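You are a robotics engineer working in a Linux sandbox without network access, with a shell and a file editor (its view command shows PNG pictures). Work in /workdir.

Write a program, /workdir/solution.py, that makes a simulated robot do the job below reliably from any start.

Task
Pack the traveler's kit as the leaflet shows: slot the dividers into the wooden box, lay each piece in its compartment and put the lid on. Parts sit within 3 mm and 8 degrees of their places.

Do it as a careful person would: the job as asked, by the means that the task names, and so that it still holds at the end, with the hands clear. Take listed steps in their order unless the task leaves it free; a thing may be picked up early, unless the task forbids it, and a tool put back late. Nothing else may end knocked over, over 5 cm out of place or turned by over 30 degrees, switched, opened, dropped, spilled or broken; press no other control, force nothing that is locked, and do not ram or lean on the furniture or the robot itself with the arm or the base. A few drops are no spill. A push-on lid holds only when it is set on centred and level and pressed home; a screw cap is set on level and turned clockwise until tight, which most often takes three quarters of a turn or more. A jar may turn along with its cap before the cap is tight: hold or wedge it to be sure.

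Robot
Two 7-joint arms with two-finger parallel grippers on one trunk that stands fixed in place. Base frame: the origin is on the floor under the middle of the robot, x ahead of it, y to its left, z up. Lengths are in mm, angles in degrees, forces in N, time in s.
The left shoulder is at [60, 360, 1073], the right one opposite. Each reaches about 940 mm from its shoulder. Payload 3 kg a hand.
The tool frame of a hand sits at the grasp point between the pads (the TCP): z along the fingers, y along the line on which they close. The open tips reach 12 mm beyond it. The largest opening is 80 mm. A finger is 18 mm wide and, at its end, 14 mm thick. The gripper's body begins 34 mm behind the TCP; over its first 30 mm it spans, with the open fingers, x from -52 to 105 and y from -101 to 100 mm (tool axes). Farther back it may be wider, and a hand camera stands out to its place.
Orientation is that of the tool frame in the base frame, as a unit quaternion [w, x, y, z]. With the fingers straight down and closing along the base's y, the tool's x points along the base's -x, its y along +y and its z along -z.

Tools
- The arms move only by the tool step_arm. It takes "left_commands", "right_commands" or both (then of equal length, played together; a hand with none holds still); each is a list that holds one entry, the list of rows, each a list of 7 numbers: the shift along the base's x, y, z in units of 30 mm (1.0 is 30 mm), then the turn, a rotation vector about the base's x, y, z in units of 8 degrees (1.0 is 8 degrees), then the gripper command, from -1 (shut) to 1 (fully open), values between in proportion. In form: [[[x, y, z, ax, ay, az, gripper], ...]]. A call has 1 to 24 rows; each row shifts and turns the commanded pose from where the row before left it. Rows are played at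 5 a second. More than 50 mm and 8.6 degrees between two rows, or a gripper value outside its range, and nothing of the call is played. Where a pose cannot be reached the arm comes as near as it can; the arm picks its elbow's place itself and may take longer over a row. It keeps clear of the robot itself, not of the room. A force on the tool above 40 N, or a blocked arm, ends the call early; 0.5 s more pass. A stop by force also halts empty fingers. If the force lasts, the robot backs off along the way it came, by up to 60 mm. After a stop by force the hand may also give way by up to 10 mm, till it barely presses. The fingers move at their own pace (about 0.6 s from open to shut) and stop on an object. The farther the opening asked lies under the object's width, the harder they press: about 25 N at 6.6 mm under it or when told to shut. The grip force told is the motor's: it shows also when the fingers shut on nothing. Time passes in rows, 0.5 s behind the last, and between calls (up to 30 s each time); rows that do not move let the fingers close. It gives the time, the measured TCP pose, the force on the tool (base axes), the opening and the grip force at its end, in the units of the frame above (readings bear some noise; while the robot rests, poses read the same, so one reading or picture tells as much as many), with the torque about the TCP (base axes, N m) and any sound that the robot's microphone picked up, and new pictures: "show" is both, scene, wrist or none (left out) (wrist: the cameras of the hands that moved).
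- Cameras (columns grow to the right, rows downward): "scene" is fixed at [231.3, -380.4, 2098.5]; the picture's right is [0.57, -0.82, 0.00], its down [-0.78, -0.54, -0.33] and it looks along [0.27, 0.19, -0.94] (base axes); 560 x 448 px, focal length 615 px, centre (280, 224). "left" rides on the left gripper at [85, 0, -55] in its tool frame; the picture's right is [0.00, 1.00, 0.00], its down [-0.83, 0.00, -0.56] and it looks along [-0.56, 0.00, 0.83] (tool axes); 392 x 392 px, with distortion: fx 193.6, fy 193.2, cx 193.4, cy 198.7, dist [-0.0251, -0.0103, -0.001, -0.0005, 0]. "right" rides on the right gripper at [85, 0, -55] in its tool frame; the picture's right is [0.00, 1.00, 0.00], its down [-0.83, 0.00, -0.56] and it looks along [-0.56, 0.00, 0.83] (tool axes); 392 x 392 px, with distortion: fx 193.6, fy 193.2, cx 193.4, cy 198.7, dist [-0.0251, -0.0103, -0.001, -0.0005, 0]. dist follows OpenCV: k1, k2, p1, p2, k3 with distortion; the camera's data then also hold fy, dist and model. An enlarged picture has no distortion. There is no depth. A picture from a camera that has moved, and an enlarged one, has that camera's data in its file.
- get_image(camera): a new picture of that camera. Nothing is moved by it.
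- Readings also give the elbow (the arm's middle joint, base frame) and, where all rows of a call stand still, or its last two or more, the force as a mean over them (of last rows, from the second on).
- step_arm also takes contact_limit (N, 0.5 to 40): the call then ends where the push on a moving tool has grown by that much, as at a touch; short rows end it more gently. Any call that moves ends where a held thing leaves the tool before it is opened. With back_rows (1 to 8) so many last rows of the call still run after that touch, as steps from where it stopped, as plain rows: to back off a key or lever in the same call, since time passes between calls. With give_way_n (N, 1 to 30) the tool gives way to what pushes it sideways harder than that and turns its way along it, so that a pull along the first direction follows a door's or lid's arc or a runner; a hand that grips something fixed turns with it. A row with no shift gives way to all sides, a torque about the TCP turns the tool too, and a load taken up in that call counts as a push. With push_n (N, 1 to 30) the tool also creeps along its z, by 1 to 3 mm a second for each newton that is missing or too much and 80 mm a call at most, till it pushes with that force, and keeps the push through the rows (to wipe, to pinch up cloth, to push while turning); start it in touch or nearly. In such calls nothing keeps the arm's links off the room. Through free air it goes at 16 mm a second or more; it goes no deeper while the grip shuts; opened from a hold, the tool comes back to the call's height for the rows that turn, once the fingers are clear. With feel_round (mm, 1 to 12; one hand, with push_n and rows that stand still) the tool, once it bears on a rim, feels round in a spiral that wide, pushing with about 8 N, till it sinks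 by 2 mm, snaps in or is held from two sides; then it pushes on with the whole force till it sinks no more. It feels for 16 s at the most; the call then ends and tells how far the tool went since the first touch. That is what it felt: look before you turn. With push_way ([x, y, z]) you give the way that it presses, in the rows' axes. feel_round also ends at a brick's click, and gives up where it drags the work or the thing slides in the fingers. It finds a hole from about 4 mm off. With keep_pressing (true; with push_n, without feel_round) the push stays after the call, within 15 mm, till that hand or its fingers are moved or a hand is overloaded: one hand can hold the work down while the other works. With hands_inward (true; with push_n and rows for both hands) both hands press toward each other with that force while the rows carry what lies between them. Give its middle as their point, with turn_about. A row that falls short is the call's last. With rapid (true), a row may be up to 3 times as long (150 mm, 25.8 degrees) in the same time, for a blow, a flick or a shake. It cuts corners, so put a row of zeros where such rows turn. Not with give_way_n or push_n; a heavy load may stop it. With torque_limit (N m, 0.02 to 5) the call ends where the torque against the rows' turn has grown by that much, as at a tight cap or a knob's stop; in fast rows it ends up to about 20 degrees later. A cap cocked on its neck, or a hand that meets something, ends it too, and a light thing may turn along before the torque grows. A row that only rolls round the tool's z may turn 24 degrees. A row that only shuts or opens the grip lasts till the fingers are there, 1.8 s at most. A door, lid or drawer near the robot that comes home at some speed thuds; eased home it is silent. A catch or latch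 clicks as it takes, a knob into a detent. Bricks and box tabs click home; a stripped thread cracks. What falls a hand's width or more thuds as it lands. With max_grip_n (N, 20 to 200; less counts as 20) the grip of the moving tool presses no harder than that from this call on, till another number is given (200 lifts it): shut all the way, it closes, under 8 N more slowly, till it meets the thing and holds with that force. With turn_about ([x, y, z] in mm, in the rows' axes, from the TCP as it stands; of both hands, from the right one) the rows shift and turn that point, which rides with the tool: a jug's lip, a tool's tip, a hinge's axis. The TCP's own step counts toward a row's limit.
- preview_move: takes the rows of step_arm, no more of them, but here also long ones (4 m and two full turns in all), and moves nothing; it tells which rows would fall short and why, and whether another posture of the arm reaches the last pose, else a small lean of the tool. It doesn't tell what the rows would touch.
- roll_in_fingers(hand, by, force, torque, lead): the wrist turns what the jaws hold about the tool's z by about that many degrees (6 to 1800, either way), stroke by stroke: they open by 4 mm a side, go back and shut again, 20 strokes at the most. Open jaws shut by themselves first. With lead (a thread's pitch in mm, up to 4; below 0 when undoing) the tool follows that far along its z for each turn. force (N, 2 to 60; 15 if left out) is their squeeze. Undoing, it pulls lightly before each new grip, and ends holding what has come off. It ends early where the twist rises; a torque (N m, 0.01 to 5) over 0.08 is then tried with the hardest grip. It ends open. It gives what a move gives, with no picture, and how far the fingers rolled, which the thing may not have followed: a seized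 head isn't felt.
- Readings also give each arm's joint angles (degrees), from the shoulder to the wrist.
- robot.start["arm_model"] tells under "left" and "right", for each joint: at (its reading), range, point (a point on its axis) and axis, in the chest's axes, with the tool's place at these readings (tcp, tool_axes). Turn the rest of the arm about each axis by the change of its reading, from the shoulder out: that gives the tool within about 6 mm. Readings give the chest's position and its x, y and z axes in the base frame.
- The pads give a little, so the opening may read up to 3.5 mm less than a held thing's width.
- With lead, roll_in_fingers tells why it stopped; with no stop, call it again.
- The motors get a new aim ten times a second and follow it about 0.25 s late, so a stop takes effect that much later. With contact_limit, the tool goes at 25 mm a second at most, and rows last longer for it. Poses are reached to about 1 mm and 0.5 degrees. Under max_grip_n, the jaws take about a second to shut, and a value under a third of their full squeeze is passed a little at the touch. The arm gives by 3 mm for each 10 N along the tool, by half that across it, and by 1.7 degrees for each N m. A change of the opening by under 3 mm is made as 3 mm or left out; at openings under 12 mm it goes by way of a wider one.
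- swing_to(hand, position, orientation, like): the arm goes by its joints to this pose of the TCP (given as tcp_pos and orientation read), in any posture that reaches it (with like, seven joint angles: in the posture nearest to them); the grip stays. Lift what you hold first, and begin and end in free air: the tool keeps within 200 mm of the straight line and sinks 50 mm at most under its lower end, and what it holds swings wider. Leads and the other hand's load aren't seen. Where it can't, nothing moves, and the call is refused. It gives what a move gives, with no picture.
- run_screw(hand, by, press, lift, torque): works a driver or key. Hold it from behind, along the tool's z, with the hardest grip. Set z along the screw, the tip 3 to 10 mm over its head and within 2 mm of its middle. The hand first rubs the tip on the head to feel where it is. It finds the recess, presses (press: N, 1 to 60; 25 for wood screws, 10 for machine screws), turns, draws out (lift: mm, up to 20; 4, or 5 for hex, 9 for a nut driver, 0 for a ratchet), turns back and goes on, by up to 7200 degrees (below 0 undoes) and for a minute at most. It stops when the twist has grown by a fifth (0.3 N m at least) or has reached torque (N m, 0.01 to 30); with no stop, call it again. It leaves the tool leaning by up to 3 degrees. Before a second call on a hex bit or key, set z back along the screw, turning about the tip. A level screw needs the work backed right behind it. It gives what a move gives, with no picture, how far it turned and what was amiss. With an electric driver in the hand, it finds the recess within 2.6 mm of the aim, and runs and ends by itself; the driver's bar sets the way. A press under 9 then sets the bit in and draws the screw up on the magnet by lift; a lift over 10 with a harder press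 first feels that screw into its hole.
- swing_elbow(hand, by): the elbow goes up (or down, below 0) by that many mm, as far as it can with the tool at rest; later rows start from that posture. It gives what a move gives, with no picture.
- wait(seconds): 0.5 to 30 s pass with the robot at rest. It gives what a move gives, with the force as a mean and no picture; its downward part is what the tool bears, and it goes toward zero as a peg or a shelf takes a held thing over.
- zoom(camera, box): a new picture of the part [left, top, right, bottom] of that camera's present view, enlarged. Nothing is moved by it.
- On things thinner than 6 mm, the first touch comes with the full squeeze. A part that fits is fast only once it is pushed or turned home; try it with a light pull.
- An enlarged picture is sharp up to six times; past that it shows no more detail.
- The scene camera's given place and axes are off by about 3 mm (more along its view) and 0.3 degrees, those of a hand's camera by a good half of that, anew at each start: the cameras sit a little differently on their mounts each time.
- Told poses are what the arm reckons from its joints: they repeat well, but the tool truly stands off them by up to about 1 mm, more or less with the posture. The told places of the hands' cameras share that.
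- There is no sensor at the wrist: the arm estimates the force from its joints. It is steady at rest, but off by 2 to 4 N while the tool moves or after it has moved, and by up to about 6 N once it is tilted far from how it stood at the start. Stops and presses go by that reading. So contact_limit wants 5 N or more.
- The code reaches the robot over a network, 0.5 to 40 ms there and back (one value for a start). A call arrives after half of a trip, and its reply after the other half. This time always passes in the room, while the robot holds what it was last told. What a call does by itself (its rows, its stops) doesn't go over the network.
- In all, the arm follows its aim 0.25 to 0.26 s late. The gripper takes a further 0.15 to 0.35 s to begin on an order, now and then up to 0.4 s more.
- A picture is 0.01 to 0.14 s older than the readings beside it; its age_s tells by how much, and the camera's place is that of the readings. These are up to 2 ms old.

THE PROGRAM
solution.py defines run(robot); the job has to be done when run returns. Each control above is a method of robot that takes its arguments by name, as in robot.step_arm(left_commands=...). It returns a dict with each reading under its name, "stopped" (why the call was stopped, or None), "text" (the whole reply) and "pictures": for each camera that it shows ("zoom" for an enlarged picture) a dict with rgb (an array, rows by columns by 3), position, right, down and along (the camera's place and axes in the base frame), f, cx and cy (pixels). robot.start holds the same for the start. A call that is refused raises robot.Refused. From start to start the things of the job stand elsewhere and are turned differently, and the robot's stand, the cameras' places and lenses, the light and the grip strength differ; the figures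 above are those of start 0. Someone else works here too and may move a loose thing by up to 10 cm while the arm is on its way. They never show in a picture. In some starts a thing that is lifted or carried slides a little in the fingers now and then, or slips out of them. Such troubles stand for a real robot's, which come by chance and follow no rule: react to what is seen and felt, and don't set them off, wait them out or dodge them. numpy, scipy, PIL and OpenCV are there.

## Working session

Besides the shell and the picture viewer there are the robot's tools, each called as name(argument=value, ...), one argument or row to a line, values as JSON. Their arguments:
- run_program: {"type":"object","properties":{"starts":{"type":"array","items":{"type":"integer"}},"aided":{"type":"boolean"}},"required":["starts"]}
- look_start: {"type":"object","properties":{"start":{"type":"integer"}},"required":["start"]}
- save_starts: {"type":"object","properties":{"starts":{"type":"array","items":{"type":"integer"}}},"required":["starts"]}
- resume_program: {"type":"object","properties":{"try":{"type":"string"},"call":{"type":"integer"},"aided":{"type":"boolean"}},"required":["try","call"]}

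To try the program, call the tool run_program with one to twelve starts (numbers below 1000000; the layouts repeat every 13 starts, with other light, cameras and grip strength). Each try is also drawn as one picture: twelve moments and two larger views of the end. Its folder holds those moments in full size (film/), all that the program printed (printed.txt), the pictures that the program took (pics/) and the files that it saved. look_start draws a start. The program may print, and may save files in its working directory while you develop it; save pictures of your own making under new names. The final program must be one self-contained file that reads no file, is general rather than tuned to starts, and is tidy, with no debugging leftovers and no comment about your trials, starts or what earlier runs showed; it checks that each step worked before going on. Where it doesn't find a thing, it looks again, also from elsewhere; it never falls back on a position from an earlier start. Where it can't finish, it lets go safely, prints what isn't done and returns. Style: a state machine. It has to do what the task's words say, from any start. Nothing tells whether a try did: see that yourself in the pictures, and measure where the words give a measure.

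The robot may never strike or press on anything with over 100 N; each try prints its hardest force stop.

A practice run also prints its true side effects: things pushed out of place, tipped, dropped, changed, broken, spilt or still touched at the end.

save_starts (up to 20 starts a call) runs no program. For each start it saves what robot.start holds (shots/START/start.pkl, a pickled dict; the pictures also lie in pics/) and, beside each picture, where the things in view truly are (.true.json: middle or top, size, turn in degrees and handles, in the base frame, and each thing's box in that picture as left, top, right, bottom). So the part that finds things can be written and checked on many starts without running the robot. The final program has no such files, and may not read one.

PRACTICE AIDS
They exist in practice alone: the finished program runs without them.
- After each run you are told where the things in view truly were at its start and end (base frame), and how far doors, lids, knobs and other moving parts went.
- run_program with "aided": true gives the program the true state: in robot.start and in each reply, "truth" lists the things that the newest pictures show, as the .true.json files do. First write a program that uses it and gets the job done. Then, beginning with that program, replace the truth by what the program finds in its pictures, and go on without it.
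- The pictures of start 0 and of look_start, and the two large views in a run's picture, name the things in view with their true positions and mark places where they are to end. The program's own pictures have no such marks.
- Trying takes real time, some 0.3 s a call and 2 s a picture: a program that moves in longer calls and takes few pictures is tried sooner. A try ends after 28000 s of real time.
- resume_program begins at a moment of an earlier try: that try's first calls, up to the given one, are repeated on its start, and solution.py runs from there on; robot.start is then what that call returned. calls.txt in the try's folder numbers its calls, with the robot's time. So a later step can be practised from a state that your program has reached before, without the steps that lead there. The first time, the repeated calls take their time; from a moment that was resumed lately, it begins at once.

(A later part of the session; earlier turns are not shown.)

run_program(
  starts=[14,16,17,19,20,21,22,24],
  aided=true,
)

```text
start 14: the program ran to its end; ended at 1026 s after 726 calls; force stops 1, the hardest at 40 N; side effects: none; picture: runs/022_start14/film.png
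truly, at the start (base frame, mm): keepsake box middle [795.0, -131.0, 760.0], turned -92.0 degrees; long divider middle [671.0, 136.0, 755.0], turned -79.0 degrees; short divider middle [605.0, 123.0, 755.0], turned -79.0 degrees; short divider middle [638.0, 130.0, 755.0], turned -79.0 degrees; bee seal tin middle [896.0, -335.0, 748.0], turned 111.0 degrees; tree seal tin middle [833.0, -459.0, 748.0], turned 161.0 degrees; teal washi tape middle [913.0, -122.0, 747.0], turned 162.0 degrees; postage stamp box middle [613.0, -37.0, 748.0], turned -133.0 degrees; pink ticket bundle middle [627.0, -424.0, 748.0], turned 36.0 degrees; manila tag bundle middle [781.0, -364.0, 747.0], turned -44.0 degrees; red washi tape middle [600.0, -257.0, 747.0], turned -128.0 degrees; little brass key middle [671.0, -240.0, 753.0], turned -73.0 degrees; keepsake box lid middle [824.0, 148.0, 756.0], turned -105.0 degrees; key rest middle [670.0, -239.0, 745.0], turned -73.0 degrees; divider rest middle [638.0, 130.0, 746.0], turned -79.0 degrees; teal box inner wall middle [735.0, 327.0, 741.0], turned to -0.0 degrees (shut 90.0, open 0.0)
truly, at the end (base frame, mm): keepsake box middle [735.0, -135.0, 760.0], turned -57.0 degrees; long divider middle [735.0, -136.0, 756.0], turned -57.0 degrees; short divider middle [711.0, -98.0, 756.0], turned 32.0 degrees; short divider middle [748.0, -155.0, 756.0], turned -147.0 degrees; bee seal tin middle [721.0, -50.0, 753.0], turned -57.0 degrees; teal washi tape middle [759.0, -107.0, 752.0], turned -106.0 degrees; postage stamp box middle [701.0, -145.0, 753.0], turned -57.0 degrees; manila tag bundle middle [743.0, -212.0, 752.0], turned -58.0 degrees; red washi tape middle [758.0, -107.0, 767.0], turned 175.0 degrees; little brass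 key middle [746.0, -213.0, 762.0], turned -57.0 degrees; keepsake box lid middle [735.0, -136.0, 790.0], turned -57.0 degrees; key rest middle [670.0, -239.0, 745.0], turned -73.0 degrees; teal box left front ear middle [607.0, 387.0, 741.0], turned to -0.0 degrees (shut 90.0, open 0.0); teal box left side middle [606.0, 489.0, 741.0], turned to 0.0 degrees (shut 90.0, open 0.0); teal box left back ear middle [607.0, 590.0, 741.0], turned to 0.0 degrees (shut 90.0, open 0.0); teal box front wall middle [735.0, 387.0, 741.0], turned to -0.0 degrees (shut 90.0, open 0.0)
truly, parts that move: teal box inner wall turns from 90 (shut) to 0 (open) degrees: -0 at the start, -0 to -0 on the way, -0 at the end; teal box left front ear turns from 90 (shut) to 0 (open) degrees: -0 at the start, -0 to -0 on the way, -0 at the end; teal box left side turns from 90 (shut) to 0 (open) degrees: 0 at the start, 0 to 0 on the way, 0 at the end; teal box wall top turns from 90 (shut) to 0 (open) degrees: -0 at the start, -0 to -0 on the way, -0 at the end; teal box left back ear turns from 90 (shut) to 0 (open) degrees: 0 at the start, 0 to 0 on the way, 0 at the end; teal box front wall turns from 90 (shut) to 0 (open) degrees: -0 at the start, -0 to -0 on the way, -0 at the end
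73 Setback: the fingers did not get the box's wall.
508 Setback: the bee tin is not where it was.
612 bee  [2.3 3.8] 0
pics 140 cpu 85

start 16: the program ran to its end; ended at 766 s after 590 calls; force stops 0; side effects: none; picture: runs/022_start16/film.png
truly, at the start (base frame, mm): keepsake box middle [775.0, -130.0, 760.0], turned -90.0 degrees; long divider middle [667.0, 100.0, 755.0], turned -83.0 degrees; short divider middle [600.0, 92.0, 755.0], turned -83.0 degrees; short divider middle [634.0, 96.0, 755.0], turned -83.0 degrees; bee seal tin middle [902.0, -206.0, 748.0], turned -170.0 degrees; tree seal tin middle [643.0, -263.0, 748.0], turned -152.0 degrees; teal washi tape middle [916.0, -462.0, 747.0], turned -75.0 degrees; postage stamp box middle [790.0, -375.0, 748.0], turned -126.0 degrees; pink ticket bundle middle [647.0, -409.0, 748.0], turned -55.0 degrees; manila tag bundle middle [857.0, -303.0, 747.0], turned 94.0 degrees; red washi tape middle [778.0, -442.0, 747.0], turned 156.0 degrees; little brass key middle [605.0, -123.0, 753.0], turned -56.0 degrees; keepsake box lid middle [799.0, 139.0, 756.0], turned -89.0 degrees; divider rest middle [634.0, 96.0, 746.0], turned -83.0 degrees; key rest middle [604.0, -123.0, 745.0], turned -56.0 degrees; teal box left front ear middle [607.0, 387.0, 741.0], turned to -0.0 degrees (shut 90.0, open 0.0)
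truly, at the end (base frame, mm): keepsake box middle [756.0, -140.0, 760.0], turned -84.0 degrees; long divider middle [756.0, -140.0, 756.0], turned -84.0 degrees; short divider middle [752.0, -96.0, 756.0], turned -174.0 degrees; short divider middle [758.0, -164.0, 756.0], turned -174.0 degrees; bee seal tin middle [783.0, -59.0, 753.0], turned -84.0 degrees; tree seal tin middle [713.0, -65.0, 753.0], turned -84.0 degrees; teal washi tape middle [790.0, -126.0, 752.0], turned -160.0 degrees; postage stamp box middle [721.0, -134.0, 753.0], turned -84.0 degrees; pink ticket bundle middle [797.0, -205.0, 753.0], turned -84.0 degrees; manila tag bundle middle [729.0, -213.0, 752.0], turned -85.0 degrees; red washi tape middle [788.0, -125.0, 767.0], turned 71.0 degrees; little brass key middle [730.0, -214.0, 762.0], turned -84.0 degrees; keepsake box lid middle [756.0, -140.0, 790.0], turned -84.0 degrees; teal box left front ear middle [607.0, 387.0, 741.0], turned to -0.0 degrees (shut 90.0, open 0.0); teal box left side middle [606.0, 489.0, 741.0], turned to 0.0 degrees (shut 90.0, open 0.0); key rest middle [604.0, -123.0, 745.0], turned -56.0 degrees
truly, parts that move: teal box left front ear turns from 90 (shut) to 0 (open) degrees: -0 at the start, -0 to -0 on the way, -0 at the end; teal box left side turns from 90 (shut) to 0 (open) degrees: 0 at the start, 0 to 0 on the way, 0 at the end; teal box left back ear turns from 90 (shut) to 0 (open) degrees: 0 at the start, 0 to 0 on the way, 0 at the end; teal box inner wall turns from 90 (shut) to 0 (open) degrees: -0 at the start, -0 to -0 on the way, -0 at the end; teal box wall top turns from 90 (shut) to 0 (open) degrees: -0 at the start, -0 to -0 on the way, -0 at the end
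264 Setback: the bee tin is not where it was.
268 Setback: the right arm was stopped: out of reach.
270 Setback: the right arm was stopped: out of reach.
273 Setback: the right arm was stopped: out of reach.
275 Setback: the right arm was stopped: out of reach.
362 bee  [ 0.9 -2. ] -1
pics 123 cpu 34

start 17: the program ran to its end; ended at 730 s after 595 calls; force stops 0; side effects: none; picture: runs/022_start17/film.png
truly, at the start (base frame, mm): keepsake box middle [740.0, -222.0, 760.0], turned -91.0 degrees; long divider middle [683.0, 70.0, 755.0], turned -88.0 degrees; short divider middle [615.0, 68.0, 755.0], turned -88.0 degrees; short divider middle [649.0, 69.0, 755.0], turned -88.0 degrees; bee seal tin middle [881.0, -251.0, 748.0], turned 26.0 degrees; tree seal tin middle [606.0, -402.0, 748.0], turned -94.0 degrees; teal washi tape middle [809.0, -517.0, 747.0], turned 174.0 degrees; postage stamp box middle [644.0, -583.0, 748.0], turned 174.0 degrees; pink ticket bundle middle [856.0, -423.0, 748.0], turned 136.0 degrees; manila tag bundle middle [683.0, -411.0, 747.0], turned 3.0 degrees; red washi tape middle [780.0, -452.0, 747.0], turned 159.0 degrees; little brass key middle [609.0, -237.0, 753.0], turned -112.0 degrees; keepsake box lid middle [823.0, 61.0, 756.0], turned -94.0 degrees; divider rest middle [649.0, 69.0, 746.0], turned -88.0 degrees; teal box left front ear middle [607.0, 287.0, 741.0], turned to -0.0 degrees (shut 90.0, open 0.0); teal box inner wall middle [735.0, 227.0, 741.0], turned to -0.0 degrees (shut 90.0, open 0.0)
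truly, at the end (base frame, mm): keepsake box middle [739.0, -223.0, 760.0], turned -91.0 degrees; long divider middle [739.0, -223.0, 756.0], turned -91.0 degrees; short divider middle [740.0, -178.0, 756.0], turned 179.0 degrees; short divider middle [739.0, -247.0, 756.0], turned 179.0 degrees; bee seal tin middle [776.0, -144.0, 753.0], turned -90.0 degrees; tree seal tin middle [706.0, -143.0, 753.0], turned -91.0 degrees; teal washi tape middle [773.0, -214.0, 752.0], turned 84.0 degrees; postage stamp box middle [704.0, -212.0, 753.0], turned -91.0 degrees; pink ticket bundle middle [772.0, -291.0, 753.0], turned -90.0 degrees; manila tag bundle middle [703.0, -291.0, 752.0], turned -91.0 degrees; red washi tape middle [773.0, -212.0, 767.0], turned -143.0 degrees; little brass key middle [704.0, -293.0, 762.0], turned -91.0 degrees; keepsake box lid middle [823.0, 61.0, 756.0], turned -94.0 degrees; teal box left side middle [606.0, 389.0, 741.0], turned to 0.0 degrees (shut 90.0, open 0.0); teal box left back ear middle [607.0, 490.0, 741.0], turned to 0.0 degrees (shut 90.0, open 0.0); divider rest middle [649.0, 69.0, 746.0], turned -88.0 degrees
truly, parts that move: teal box left front ear turns from 90 (shut) to 0 (open) degrees: -0 at the start, -0 to -0 on the way, -0 at the end; teal box inner wall turns from 90 (shut) to 0 (open) degrees: -0 at the start, -0 to -0 on the way, -0 at the end; teal box left side turns from 90 (shut) to 0 (open) degrees: 0 at the start, 0 to 0 on the way, 0 at the end; teal box left back ear turns from 90 (shut) to 0 (open) degrees: 0 at the start, 0 to 0 on the way, 0 at the end; teal box wall top turns from 90 (shut) to 0 (open) degrees: -0 at the start, -0 to -0 on the way, -0 at the end
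510 mani [0.6 1.9] 0
588 red  [ 1.1 -1.7] 0
646 tree [2.1 0.4] 1
694 Setback: the box is not where it was.
715 Setback: the right arm was stopped: out of reach.
719 Setback: the right arm was stopped: out of reach.
721 Setback: the right arm was stopped: out of reach.
724 Setback: the right arm was stopped: out of reach.
726 Setback: the right arm was stopped: out of reach.
728 Setback: the right arm was stopped: out of reach.
729 Setback: the right arm was stopped: out of reach.
730 Setback: the right arm was stopped: out of reach.
Not done: lid
pics 125 cpu 24

start 19: the program ran to its end; ended at 933 s after 737 calls; force stops 0; side effects: none; picture: runs/022_start19/film.png
truly, at the start (base frame, mm): keepsake box middle [779.0, -116.0, 760.0], turned -89.0 degrees; long divider middle [649.0, 148.0, 755.0], turned -95.0 degrees; short divider middle [581.0, 153.0, 755.0], turned -95.0 degrees; short divider middle [615.0, 150.0, 755.0], turned -95.0 degrees; bee seal tin middle [877.0, -448.0, 748.0], turned -18.0 degrees; tree seal tin middle [652.0, -458.0, 748.0], turned 31.0 degrees; teal washi tape middle [839.0, -312.0, 747.0], turned 142.0 degrees; postage stamp box middle [589.0, -70.0, 748.0], turned 90.0 degrees; pink ticket bundle middle [564.0, -194.0, 748.0], turned -109.0 degrees; manila tag bundle middle [763.0, -392.0, 747.0], turned 30.0 degrees; red washi tape middle [911.0, -113.0, 747.0], turned 125.0 degrees; little brass key middle [643.0, -159.0, 753.0], turned -80.0 degrees; keepsake box lid middle [805.0, 152.0, 756.0], turned -77.0 degrees; divider rest middle [615.0, 150.0, 746.0], turned -95.0 degrees; teal box inner wall middle [735.0, 327.0, 741.0], turned to -0.0 degrees (shut 90.0, open 0.0); teal box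 left front ear middle [607.0, 387.0, 741.0], turned to -0.0 degrees (shut 90.0, open 0.0)
truly, at the end (base frame, mm): keepsake box middle [745.0, -116.0, 760.0], turned -79.0 degrees; long divider middle [745.0, -116.0, 756.0], turned -79.0 degrees; short divider middle [736.0, -73.0, 756.0], turned -169.0 degrees; short divider middle [750.0, -139.0, 756.0], turned -169.0 degrees; bee seal tin middle [763.0, -32.0, 753.0], turned -78.0 degrees; tree seal tin middle [697.0, -46.0, 753.0], turned -79.0 degrees; teal washi tape middle [778.0, -100.0, 752.0], turned 63.0 degrees; postage stamp box middle [709.0, -114.0, 753.0], turned -79.0 degrees; pink ticket bundle middle [792.0, -178.0, 753.0], turned -79.0 degrees; manila tag bundle middle [724.0, -191.0, 752.0], turned -79.0 degrees; red washi tape middle [776.0, -101.0, 767.0], turned -163.0 degrees; little brass key middle [724.0, -184.0, 766.0], turned -78.0 degrees; keepsake box lid middle [805.0, 152.0, 756.0], turned -77.0 degrees; teal box left front ear middle [607.0, 387.0, 741.0], turned to -0.0 degrees (shut 90.0, open 0.0); teal box left side middle [606.0, 489.0, 741.0], turned to 0.0 degrees (shut 90.0, open 0.0); key rest middle [641.0, -158.0, 745.0], turned -80.0 degrees
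truly, parts that move: teal box inner wall turns from 90 (shut) to 0 (open) degrees: -0 at the start, -0 to -0 on the way, -0 at the end; teal box left front ear turns from 90 (shut) to 0 (open) degrees: -0 at the start, -0 to -0 on the way, -0 at the end; teal box left side turns from 90 (shut) to 0 (open) degrees: 0 at the start, 0 to 0 on the way, 0 at the end; teal box left back ear turns from 90 (shut) to 0 (open) degrees: 0 at the start, 0 to 0 on the way, 0 at the end; teal box wall top turns from 90 (shut) to 0 (open) degrees: -0 at the start, -0 to -0 on the way, -0 at the end
230 Setback: the fingers met something on their way down to the bee tin.
552 Setback: the right arm was stopped: stopped in row 3 (right hand): the held thing left the tool; the commanded
712 key [-5.7 -0.1] 0
738 key [-5.6 -0.5] 0
765 key [-4.3  0.2] 0
792 key [-5.6  0. ] 0
818 key [-4.8  0.4] 0
845 key [-6.9  1. ] -1
872 key [-5.9 -0.2] 0
899 key [-5.5 -0.5] 0
927 key [-7.4  0.8] -1
Not done: key, red tape, manila tags, pink tickets, stamp box, tree tin, bee tin, lid
pics 167 cpu 60

start 20: the program ran to its end; ended at 670 s after 526 calls; force stops 0; side effects: none; picture: runs/022_start20/film.png
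truly, at the start (base frame, mm): keepsake box middle [782.0, -127.0, 760.0], turned -89.0 degrees; long divider middle [643.0, 134.0, 755.0], turned -95.0 degrees; short divider middle [575.0, 140.0, 755.0], turned -95.0 degrees; short divider middle [609.0, 137.0, 755.0], turned -95.0 degrees; bee seal tin middle [587.0, -448.0, 748.0], turned 6.0 degrees; tree seal tin middle [695.0, -289.0, 748.0], turned 170.0 degrees; teal washi tape middle [873.0, -305.0, 747.0], turned 47.0 degrees; postage stamp box middle [664.0, -152.0, 748.0], turned 18.0 degrees; pink ticket bundle middle [615.0, -364.0, 748.0], turned 23.0 degrees; manila tag bundle middle [720.0, -385.0, 747.0], turned -167.0 degrees; red washi tape middle [933.0, -458.0, 747.0], turned -34.0 degrees; little brass key middle [598.0, -66.0, 753.0], turned -65.0 degrees; keepsake box lid middle [792.0, 138.0, 756.0], turned -83.0 degrees; divider rest middle [609.0, 137.0, 746.0], turned -95.0 degrees; teal box left front ear middle [607.0, 387.0, 741.0], turned to -0.0 degrees (shut 90.0, open 0.0); teal box inner wall middle [735.0, 327.0, 741.0], turned to -0.0 degrees (shut 90.0, open 0.0)
truly, at the end (base frame, mm): keepsake box middle [773.0, -135.0, 760.0], turned -79.0 degrees; long divider middle [773.0, -135.0, 756.0], turned -79.0 degrees; short divider middle [764.0, -91.0, 756.0], turned -169.0 degrees; short divider middle [778.0, -159.0, 756.0], turned -169.0 degrees; tree seal tin middle [724.0, -65.0, 753.0], turned -79.0 degrees; teal washi tape middle [805.0, -119.0, 752.0], turned -32.0 degrees; postage stamp box middle [737.0, -131.0, 753.0], turned -79.0 degrees; manila tag bundle middle [752.0, -210.0, 752.0], turned -79.0 degrees; red washi tape middle [805.0, -119.0, 767.0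], turned -114.0 degrees; little brass key middle [753.0, -211.0, 762.0], turned -79.0 degrees; keepsake box lid middle [773.0, -135.0, 790.0], turned -79.0 degrees; teal box left front ear middle [607.0, 387.0, 741.0], turned to -0.0 degrees (shut 90.0, open 0.0); teal box left side middle [606.0, 489.0, 741.0], turned to 0.0 degrees (shut 90.0, open 0.0); teal box left back ear middle [607.0, 590.0, 741.0], turned to 0.0 degrees (shut 90.0, open 0.0); key rest middle [597.0, -65.0, 745.0], turned -65.0 degrees; teal box front wall middle [735.0, 387.0, 741.0], turned to -0.0 degrees (shut 90.0, open 0.0)
truly, parts that move: teal box left front ear turns from 90 (shut) to 0 (open) degrees: -0 at the start, -0 to -0 on the way, -0 at the end; teal box inner wall turns from 90 (shut) to 0 (open) degrees: -0 at the start, -0 to -0 on the way, -0 at the end; teal box left side turns from 90 (shut) to 0 (open) degrees: 0 at the start, 0 to 0 on the way, 0 at the end; teal box left back ear turns from 90 (shut) to 0 (open) degrees: 0 at the start, 0 to 0 on the way, 0 at the end; teal box wall top turns from 90 (shut) to 0 (open) degrees: -0 at the start, -0 to -0 on the way, -0 at the end; teal box front wall turns from 90 (shut) to 0 (open) degrees: -0 at the start, -0 to -0 on the way, -0 at the end
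62 Setback: the box is not where it was.
pics 119 cpu 36

start 21: the program ran to its end; ended at 323 s after 182 calls; force stops 0; side effects: none; picture: runs/022_start21/film.png
truly, at the start (base frame, mm): keepsake box middle [813.0, -147.0, 760.0], turned -80.0 degrees; long divider middle [665.0, 130.0, 755.0], turned -90.0 degrees; short divider middle [597.0, 129.0, 755.0], turned -90.0 degrees; short divider middle [631.0, 129.0, 755.0], turned -90.0 degrees; bee seal tin middle [715.0, -478.0, 748.0], turned -172.0 degrees; tree seal tin middle [795.0, -369.0, 748.0], turned 5.0 degrees; teal washi tape middle [791.0, -434.0, 747.0], turned -143.0 degrees; postage stamp box middle [655.0, -57.0, 748.0], turned 104.0 degrees; pink ticket bundle middle [605.0, -291.0, 748.0], turned -173.0 degrees; manila tag bundle middle [930.0, -338.0, 747.0], turned 133.0 degrees; red washi tape middle [855.0, -444.0, 747.0], turned 23.0 degrees; little brass key middle [618.0, -169.0, 753.0], turned -98.0 degrees; keepsake box lid middle [805.0, 127.0, 756.0], turned -94.0 degrees; key rest middle [617.0, -168.0, 745.0], turned -98.0 degrees; divider rest middle [631.0, 129.0, 746.0], turned -90.0 degrees; teal box left front ear middle [607.0, 387.0, 741.0], turned to -0.0 degrees (shut 90.0, open 0.0)
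truly, at the end (base frame, mm): keepsake box middle [813.0, -147.0, 760.0], turned -80.0 degrees; long divider middle [665.0, 130.0, 755.0], turned -90.0 degrees; short divider middle [597.0, 129.0, 755.0], turned -90.0 degrees; short divider middle [631.0, 129.0, 755.0], turned -90.0 degrees; bee seal tin middle [715.0, -478.0, 748.0], turned -172.0 degrees; tree seal tin middle [795.0, -369.0, 748.0], turned 5.0 degrees; teal washi tape middle [791.0, -434.0, 747.0], turned -143.0 degrees; postage stamp box middle [655.0, -57.0, 748.0], turned 104.0 degrees; pink ticket bundle middle [605.0, -291.0, 748.0], turned -173.0 degrees; manila tag bundle middle [930.0, -338.0, 747.0], turned 133.0 degrees; red washi tape middle [855.0, -444.0, 747.0], turned 23.0 degrees; little brass key middle [618.0, -169.0, 753.0], turned -98.0 degrees; keepsake box lid middle [805.0, 127.0, 756.0], turned -94.0 degrees; key rest middle [617.0, -168.0, 745.0], turned -98.0 degrees; teal box left front ear middle [607.0, 387.0, 741.0], turned to -0.0 degrees (shut 90.0, open 0.0); teal box left side middle [606.0, 489.0, 741.0], turned to 0.0 degrees (shut 90.0, open 0.0)
truly, parts that move: teal box left front ear turns from 90 (shut) to 0 (open) degrees: -0 at the start, -0 to -0 on the way, -0 at the end; teal box left side turns from 90 (shut) to 0 (open) degrees: 0 at the start, 0 to 0 on the way, 0 at the end; teal box left back ear turns from 90 (shut) to 0 (open) degrees: 0 at the start, 0 to 0 on the way, 0 at the end; teal box inner wall turns from 90 (shut) to 0 (open) degrees: -0 at the start, -0 to -0 on the way, -0 at the end; teal box wall top turns from 90 (shut) to 0 (open) degrees: -0 at the start, -0 to -0 on the way, -0 at the end
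62 Setback: the box is not where it was.
102 Setback: the box is not where it was.
145 Setback: the box is not where it was.
187 Setback: the box is not where it was.
230 Setback: the box is not where it was.
274 Setback: the box is not where it was.
316 Setback: the box is not where it was.
Not done: long divider, first short divider, second short divider, bee tin, tree tin, teal tape, stamp box, pi
pics 45 cpu 85

start 22: the program ran to its end; ended at 597 s after 414 calls; force stops 0; side effects: none; picture: runs/022_start22/film.png
truly, at the start (base frame, mm): keepsake box middle [778.0, -140.0, 760.0], turned 78.0 degrees; long divider middle [670.0, 150.0, 755.0], turned -97.0 degrees; short divider middle [602.0, 159.0, 755.0], turned -97.0 degrees; short divider middle [636.0, 155.0, 755.0], turned -97.0 degrees; bee seal tin middle [915.0, -200.0, 748.0], turned 169.0 degrees; tree seal tin middle [600.0, -487.0, 748.0], turned 44.0 degrees; teal washi tape middle [673.0, -336.0, 747.0], turned -7.0 degrees; postage stamp box middle [802.0, -320.0, 748.0], turned 177.0 degrees; pink ticket bundle middle [592.0, -380.0, 748.0], turned 179.0 degrees; manila tag bundle middle [900.0, -484.0, 747.0], turned -163.0 degrees; red washi tape middle [711.0, -440.0, 747.0], turned 116.0 degrees; little brass key middle [587.0, -82.0, 753.0], turned -78.0 degrees; keepsake box lid middle [805.0, 138.0, 756.0], turned -91.0 degrees; divider rest middle [636.0, 155.0, 746.0], turned -97.0 degrees; key rest middle [586.0, -81.0, 745.0], turned -78.0 degrees; teal box left front ear middle [607.0, 387.0, 741.0], turned to -0.0 degrees (shut 90.0, open 0.0)
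truly, at the end (base frame, mm): keepsake box middle [740.0, -132.0, 760.0], turned 92.0 degrees; long divider middle [740.0, -132.0, 756.0], turned 92.0 degrees; short divider middle [742.0, -176.0, 756.0], turned -178.0 degrees; short divider middle [739.0, -108.0, 756.0], turned -178.0 degrees; bee seal tin middle [707.0, -212.0, 753.0], turned 91.0 degrees; tree seal tin middle [776.0, -210.0, 753.0], turned 91.0 degrees; teal washi tape middle [753.0, -367.0, 747.0], turned 0.0 degrees; postage stamp box middle [802.0, -320.0, 748.0], turned 177.0 degrees; pink ticket bundle middle [592.0, -380.0, 748.0], turned 179.0 degrees; manila tag bundle middle [900.0, -484.0, 747.0], turned -163.0 degrees; red washi tape middle [711.0, -440.0, 747.0], turned 116.0 degrees; little brass key middle [587.0, -82.0, 753.0], turned -78.0 degrees; keepsake box lid middle [805.0, 138.0, 756.0], turned -91.0 degrees; teal box left front ear middle [607.0, 387.0, 741.0], turned to -0.0 degrees (shut 90.0, open 0.0); teal box left side middle [606.0, 489.0, 741.0], turned to 0.0 degrees (shut 90.0, open 0.0); key rest middle [586.0, -81.0, 745.0], turned -78.0 degrees
truly, parts that move: teal box left front ear turns from 90 (shut) to 0 (open) degrees: -0 at the start, -0 to -0 on the way, -0 at the end; teal box left side turns from 90 (shut) to 0 (open) degrees: 0 at the start, 0 to 0 on the way, 0 at the end; teal box front wall turns from 90 (shut) to 0 (open) degrees: -0 at the start, -0 to -0 on the way, -0 at the end; teal box inner wall turns from 90 (shut) to 0 (open) degrees: -0 at the start, -0 to -0 on the way, -0 at the end; teal box wall top turns from 90 (shut) to 0 (open) degrees: -0 at the start, -0 to -0 on the way, -0 at the end
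336 Setback: the fingers found no teal tape.
377 Setback: the manila tags was not found.
421 Setback: the manila tags was not found.
463 Setback: the manila tags was not found.
504 Setback: the manila tags was not found.
545 Setback: the manila tags was not found.
586 Setback: the manila tags was not found.
Not done: teal tape, stamp box, pink tickets, manila tags, red tape, key, lid
pics 94 cpu 92

start 24: the program ran to its end; ended at 439 s after 264 calls; force stops 0; side effects: none; picture: runs/022_start24/film.png
truly, at the start (base frame, mm): keepsake box middle [800.0, -153.0, 760.0], turned 43.0 degrees; long divider middle [637.0, 121.0, 755.0], turned -89.0 degrees; short divider middle [569.0, 120.0, 755.0], turned -89.0 degrees; short divider middle [603.0, 120.0, 755.0], turned -89.0 degrees; bee seal tin middle [570.0, -193.0, 748.0], turned -122.0 degrees; tree seal tin middle [805.0, -473.0, 748.0], turned 10.0 degrees; teal washi tape middle [684.0, -462.0, 747.0], turned -25.0 degrees; postage stamp box middle [651.0, -357.0, 748.0], turned 68.0 degrees; pink ticket bundle middle [609.0, -70.0, 748.0], turned 13.0 degrees; manila tag bundle middle [883.0, -423.0, 747.0], turned 5.0 degrees; red washi tape middle [842.0, -347.0, 747.0], turned -36.0 degrees; little brass key middle [631.0, -161.0, 753.0], turned -90.0 degrees; keepsake box lid middle [810.0, 127.0, 756.0], turned -96.0 degrees; divider rest middle [603.0, 120.0, 746.0], turned -89.0 degrees; key rest middle [630.0, -160.0, 745.0], turned -90.0 degrees
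truly, at the end (base frame, mm): keepsake box middle [760.0, -131.0, 760.0], turned 88.0 degrees; long divider middle [760.0, -133.0, 756.0], turned 109.0 degrees; short divider middle [569.0, 120.0, 755.0], turned -89.0 degrees; short divider middle [603.0, 120.0, 755.0], turned -89.0 degrees; bee seal tin middle [570.0, -193.0, 748.0], turned -122.0 degrees; tree seal tin middle [805.0, -473.0, 748.0], turned 10.0 degrees; teal washi tape middle [684.0, -462.0, 747.0], turned -25.0 degrees; postage stamp box middle [651.0, -357.0, 748.0], turned 68.0 degrees; pink ticket bundle middle [609.0, -70.0, 748.0], turned 13.0 degrees; manila tag bundle middle [883.0, -423.0, 747.0], turned 5.0 degrees; red washi tape middle [842.0, -347.0, 747.0], turned -36.0 degrees; little brass key middle [631.0, -161.0, 753.0], turned -90.0 degrees; keepsake box lid middle [810.0, 127.0, 756.0], turned -96.0 degrees; teal box left front ear middle [607.0, 387.0, 741.0], turned to -0.0 degrees (shut 90.0, open 0.0); teal box left side middle [606.0, 489.0, 741.0], turned to 0.0 degrees (shut 90.0, open 0.0); key rest middle [630.0, -160.0, 745.0], turned -90.0 degrees
truly, parts that move: teal box left front ear turns from 90 (shut) to 0 (open) degrees: -0 at the start, -0 to -0 on the way, -0 at the end; teal box left side turns from 90 (shut) to 0 (open) degrees: 0 at the start, 0 to 0 on the way, 0 at the end; teal box left back ear turns from 90 (shut) to 0 (open) degrees: 0 at the start, 0 to 0 on the way, 0 at the end; teal box inner wall turns from 90 (shut) to 0 (open) degrees: -0 at the start, -0 to -0 on the way, -0 at the end; teal box wall top turns from 90 (shut) to 0 (open) degrees: -0 at the start, -0 to -0 on the way, -0 at the end
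143 Setback: the long divider did not meet the box's wall.
184 Setback: the long divider was not found.
234 Setback: the long divider was not found.
281 Setback: the long divider was not found.
328 Setback: the long divider was not found.
378 Setback: the long divider was not found.
424 Setback: the long divider was not found.
Not done: long divider, first short divider, second short divider, bee tin, tree tin, teal tape, stamp box, pi
pics 63 cpu 128
```

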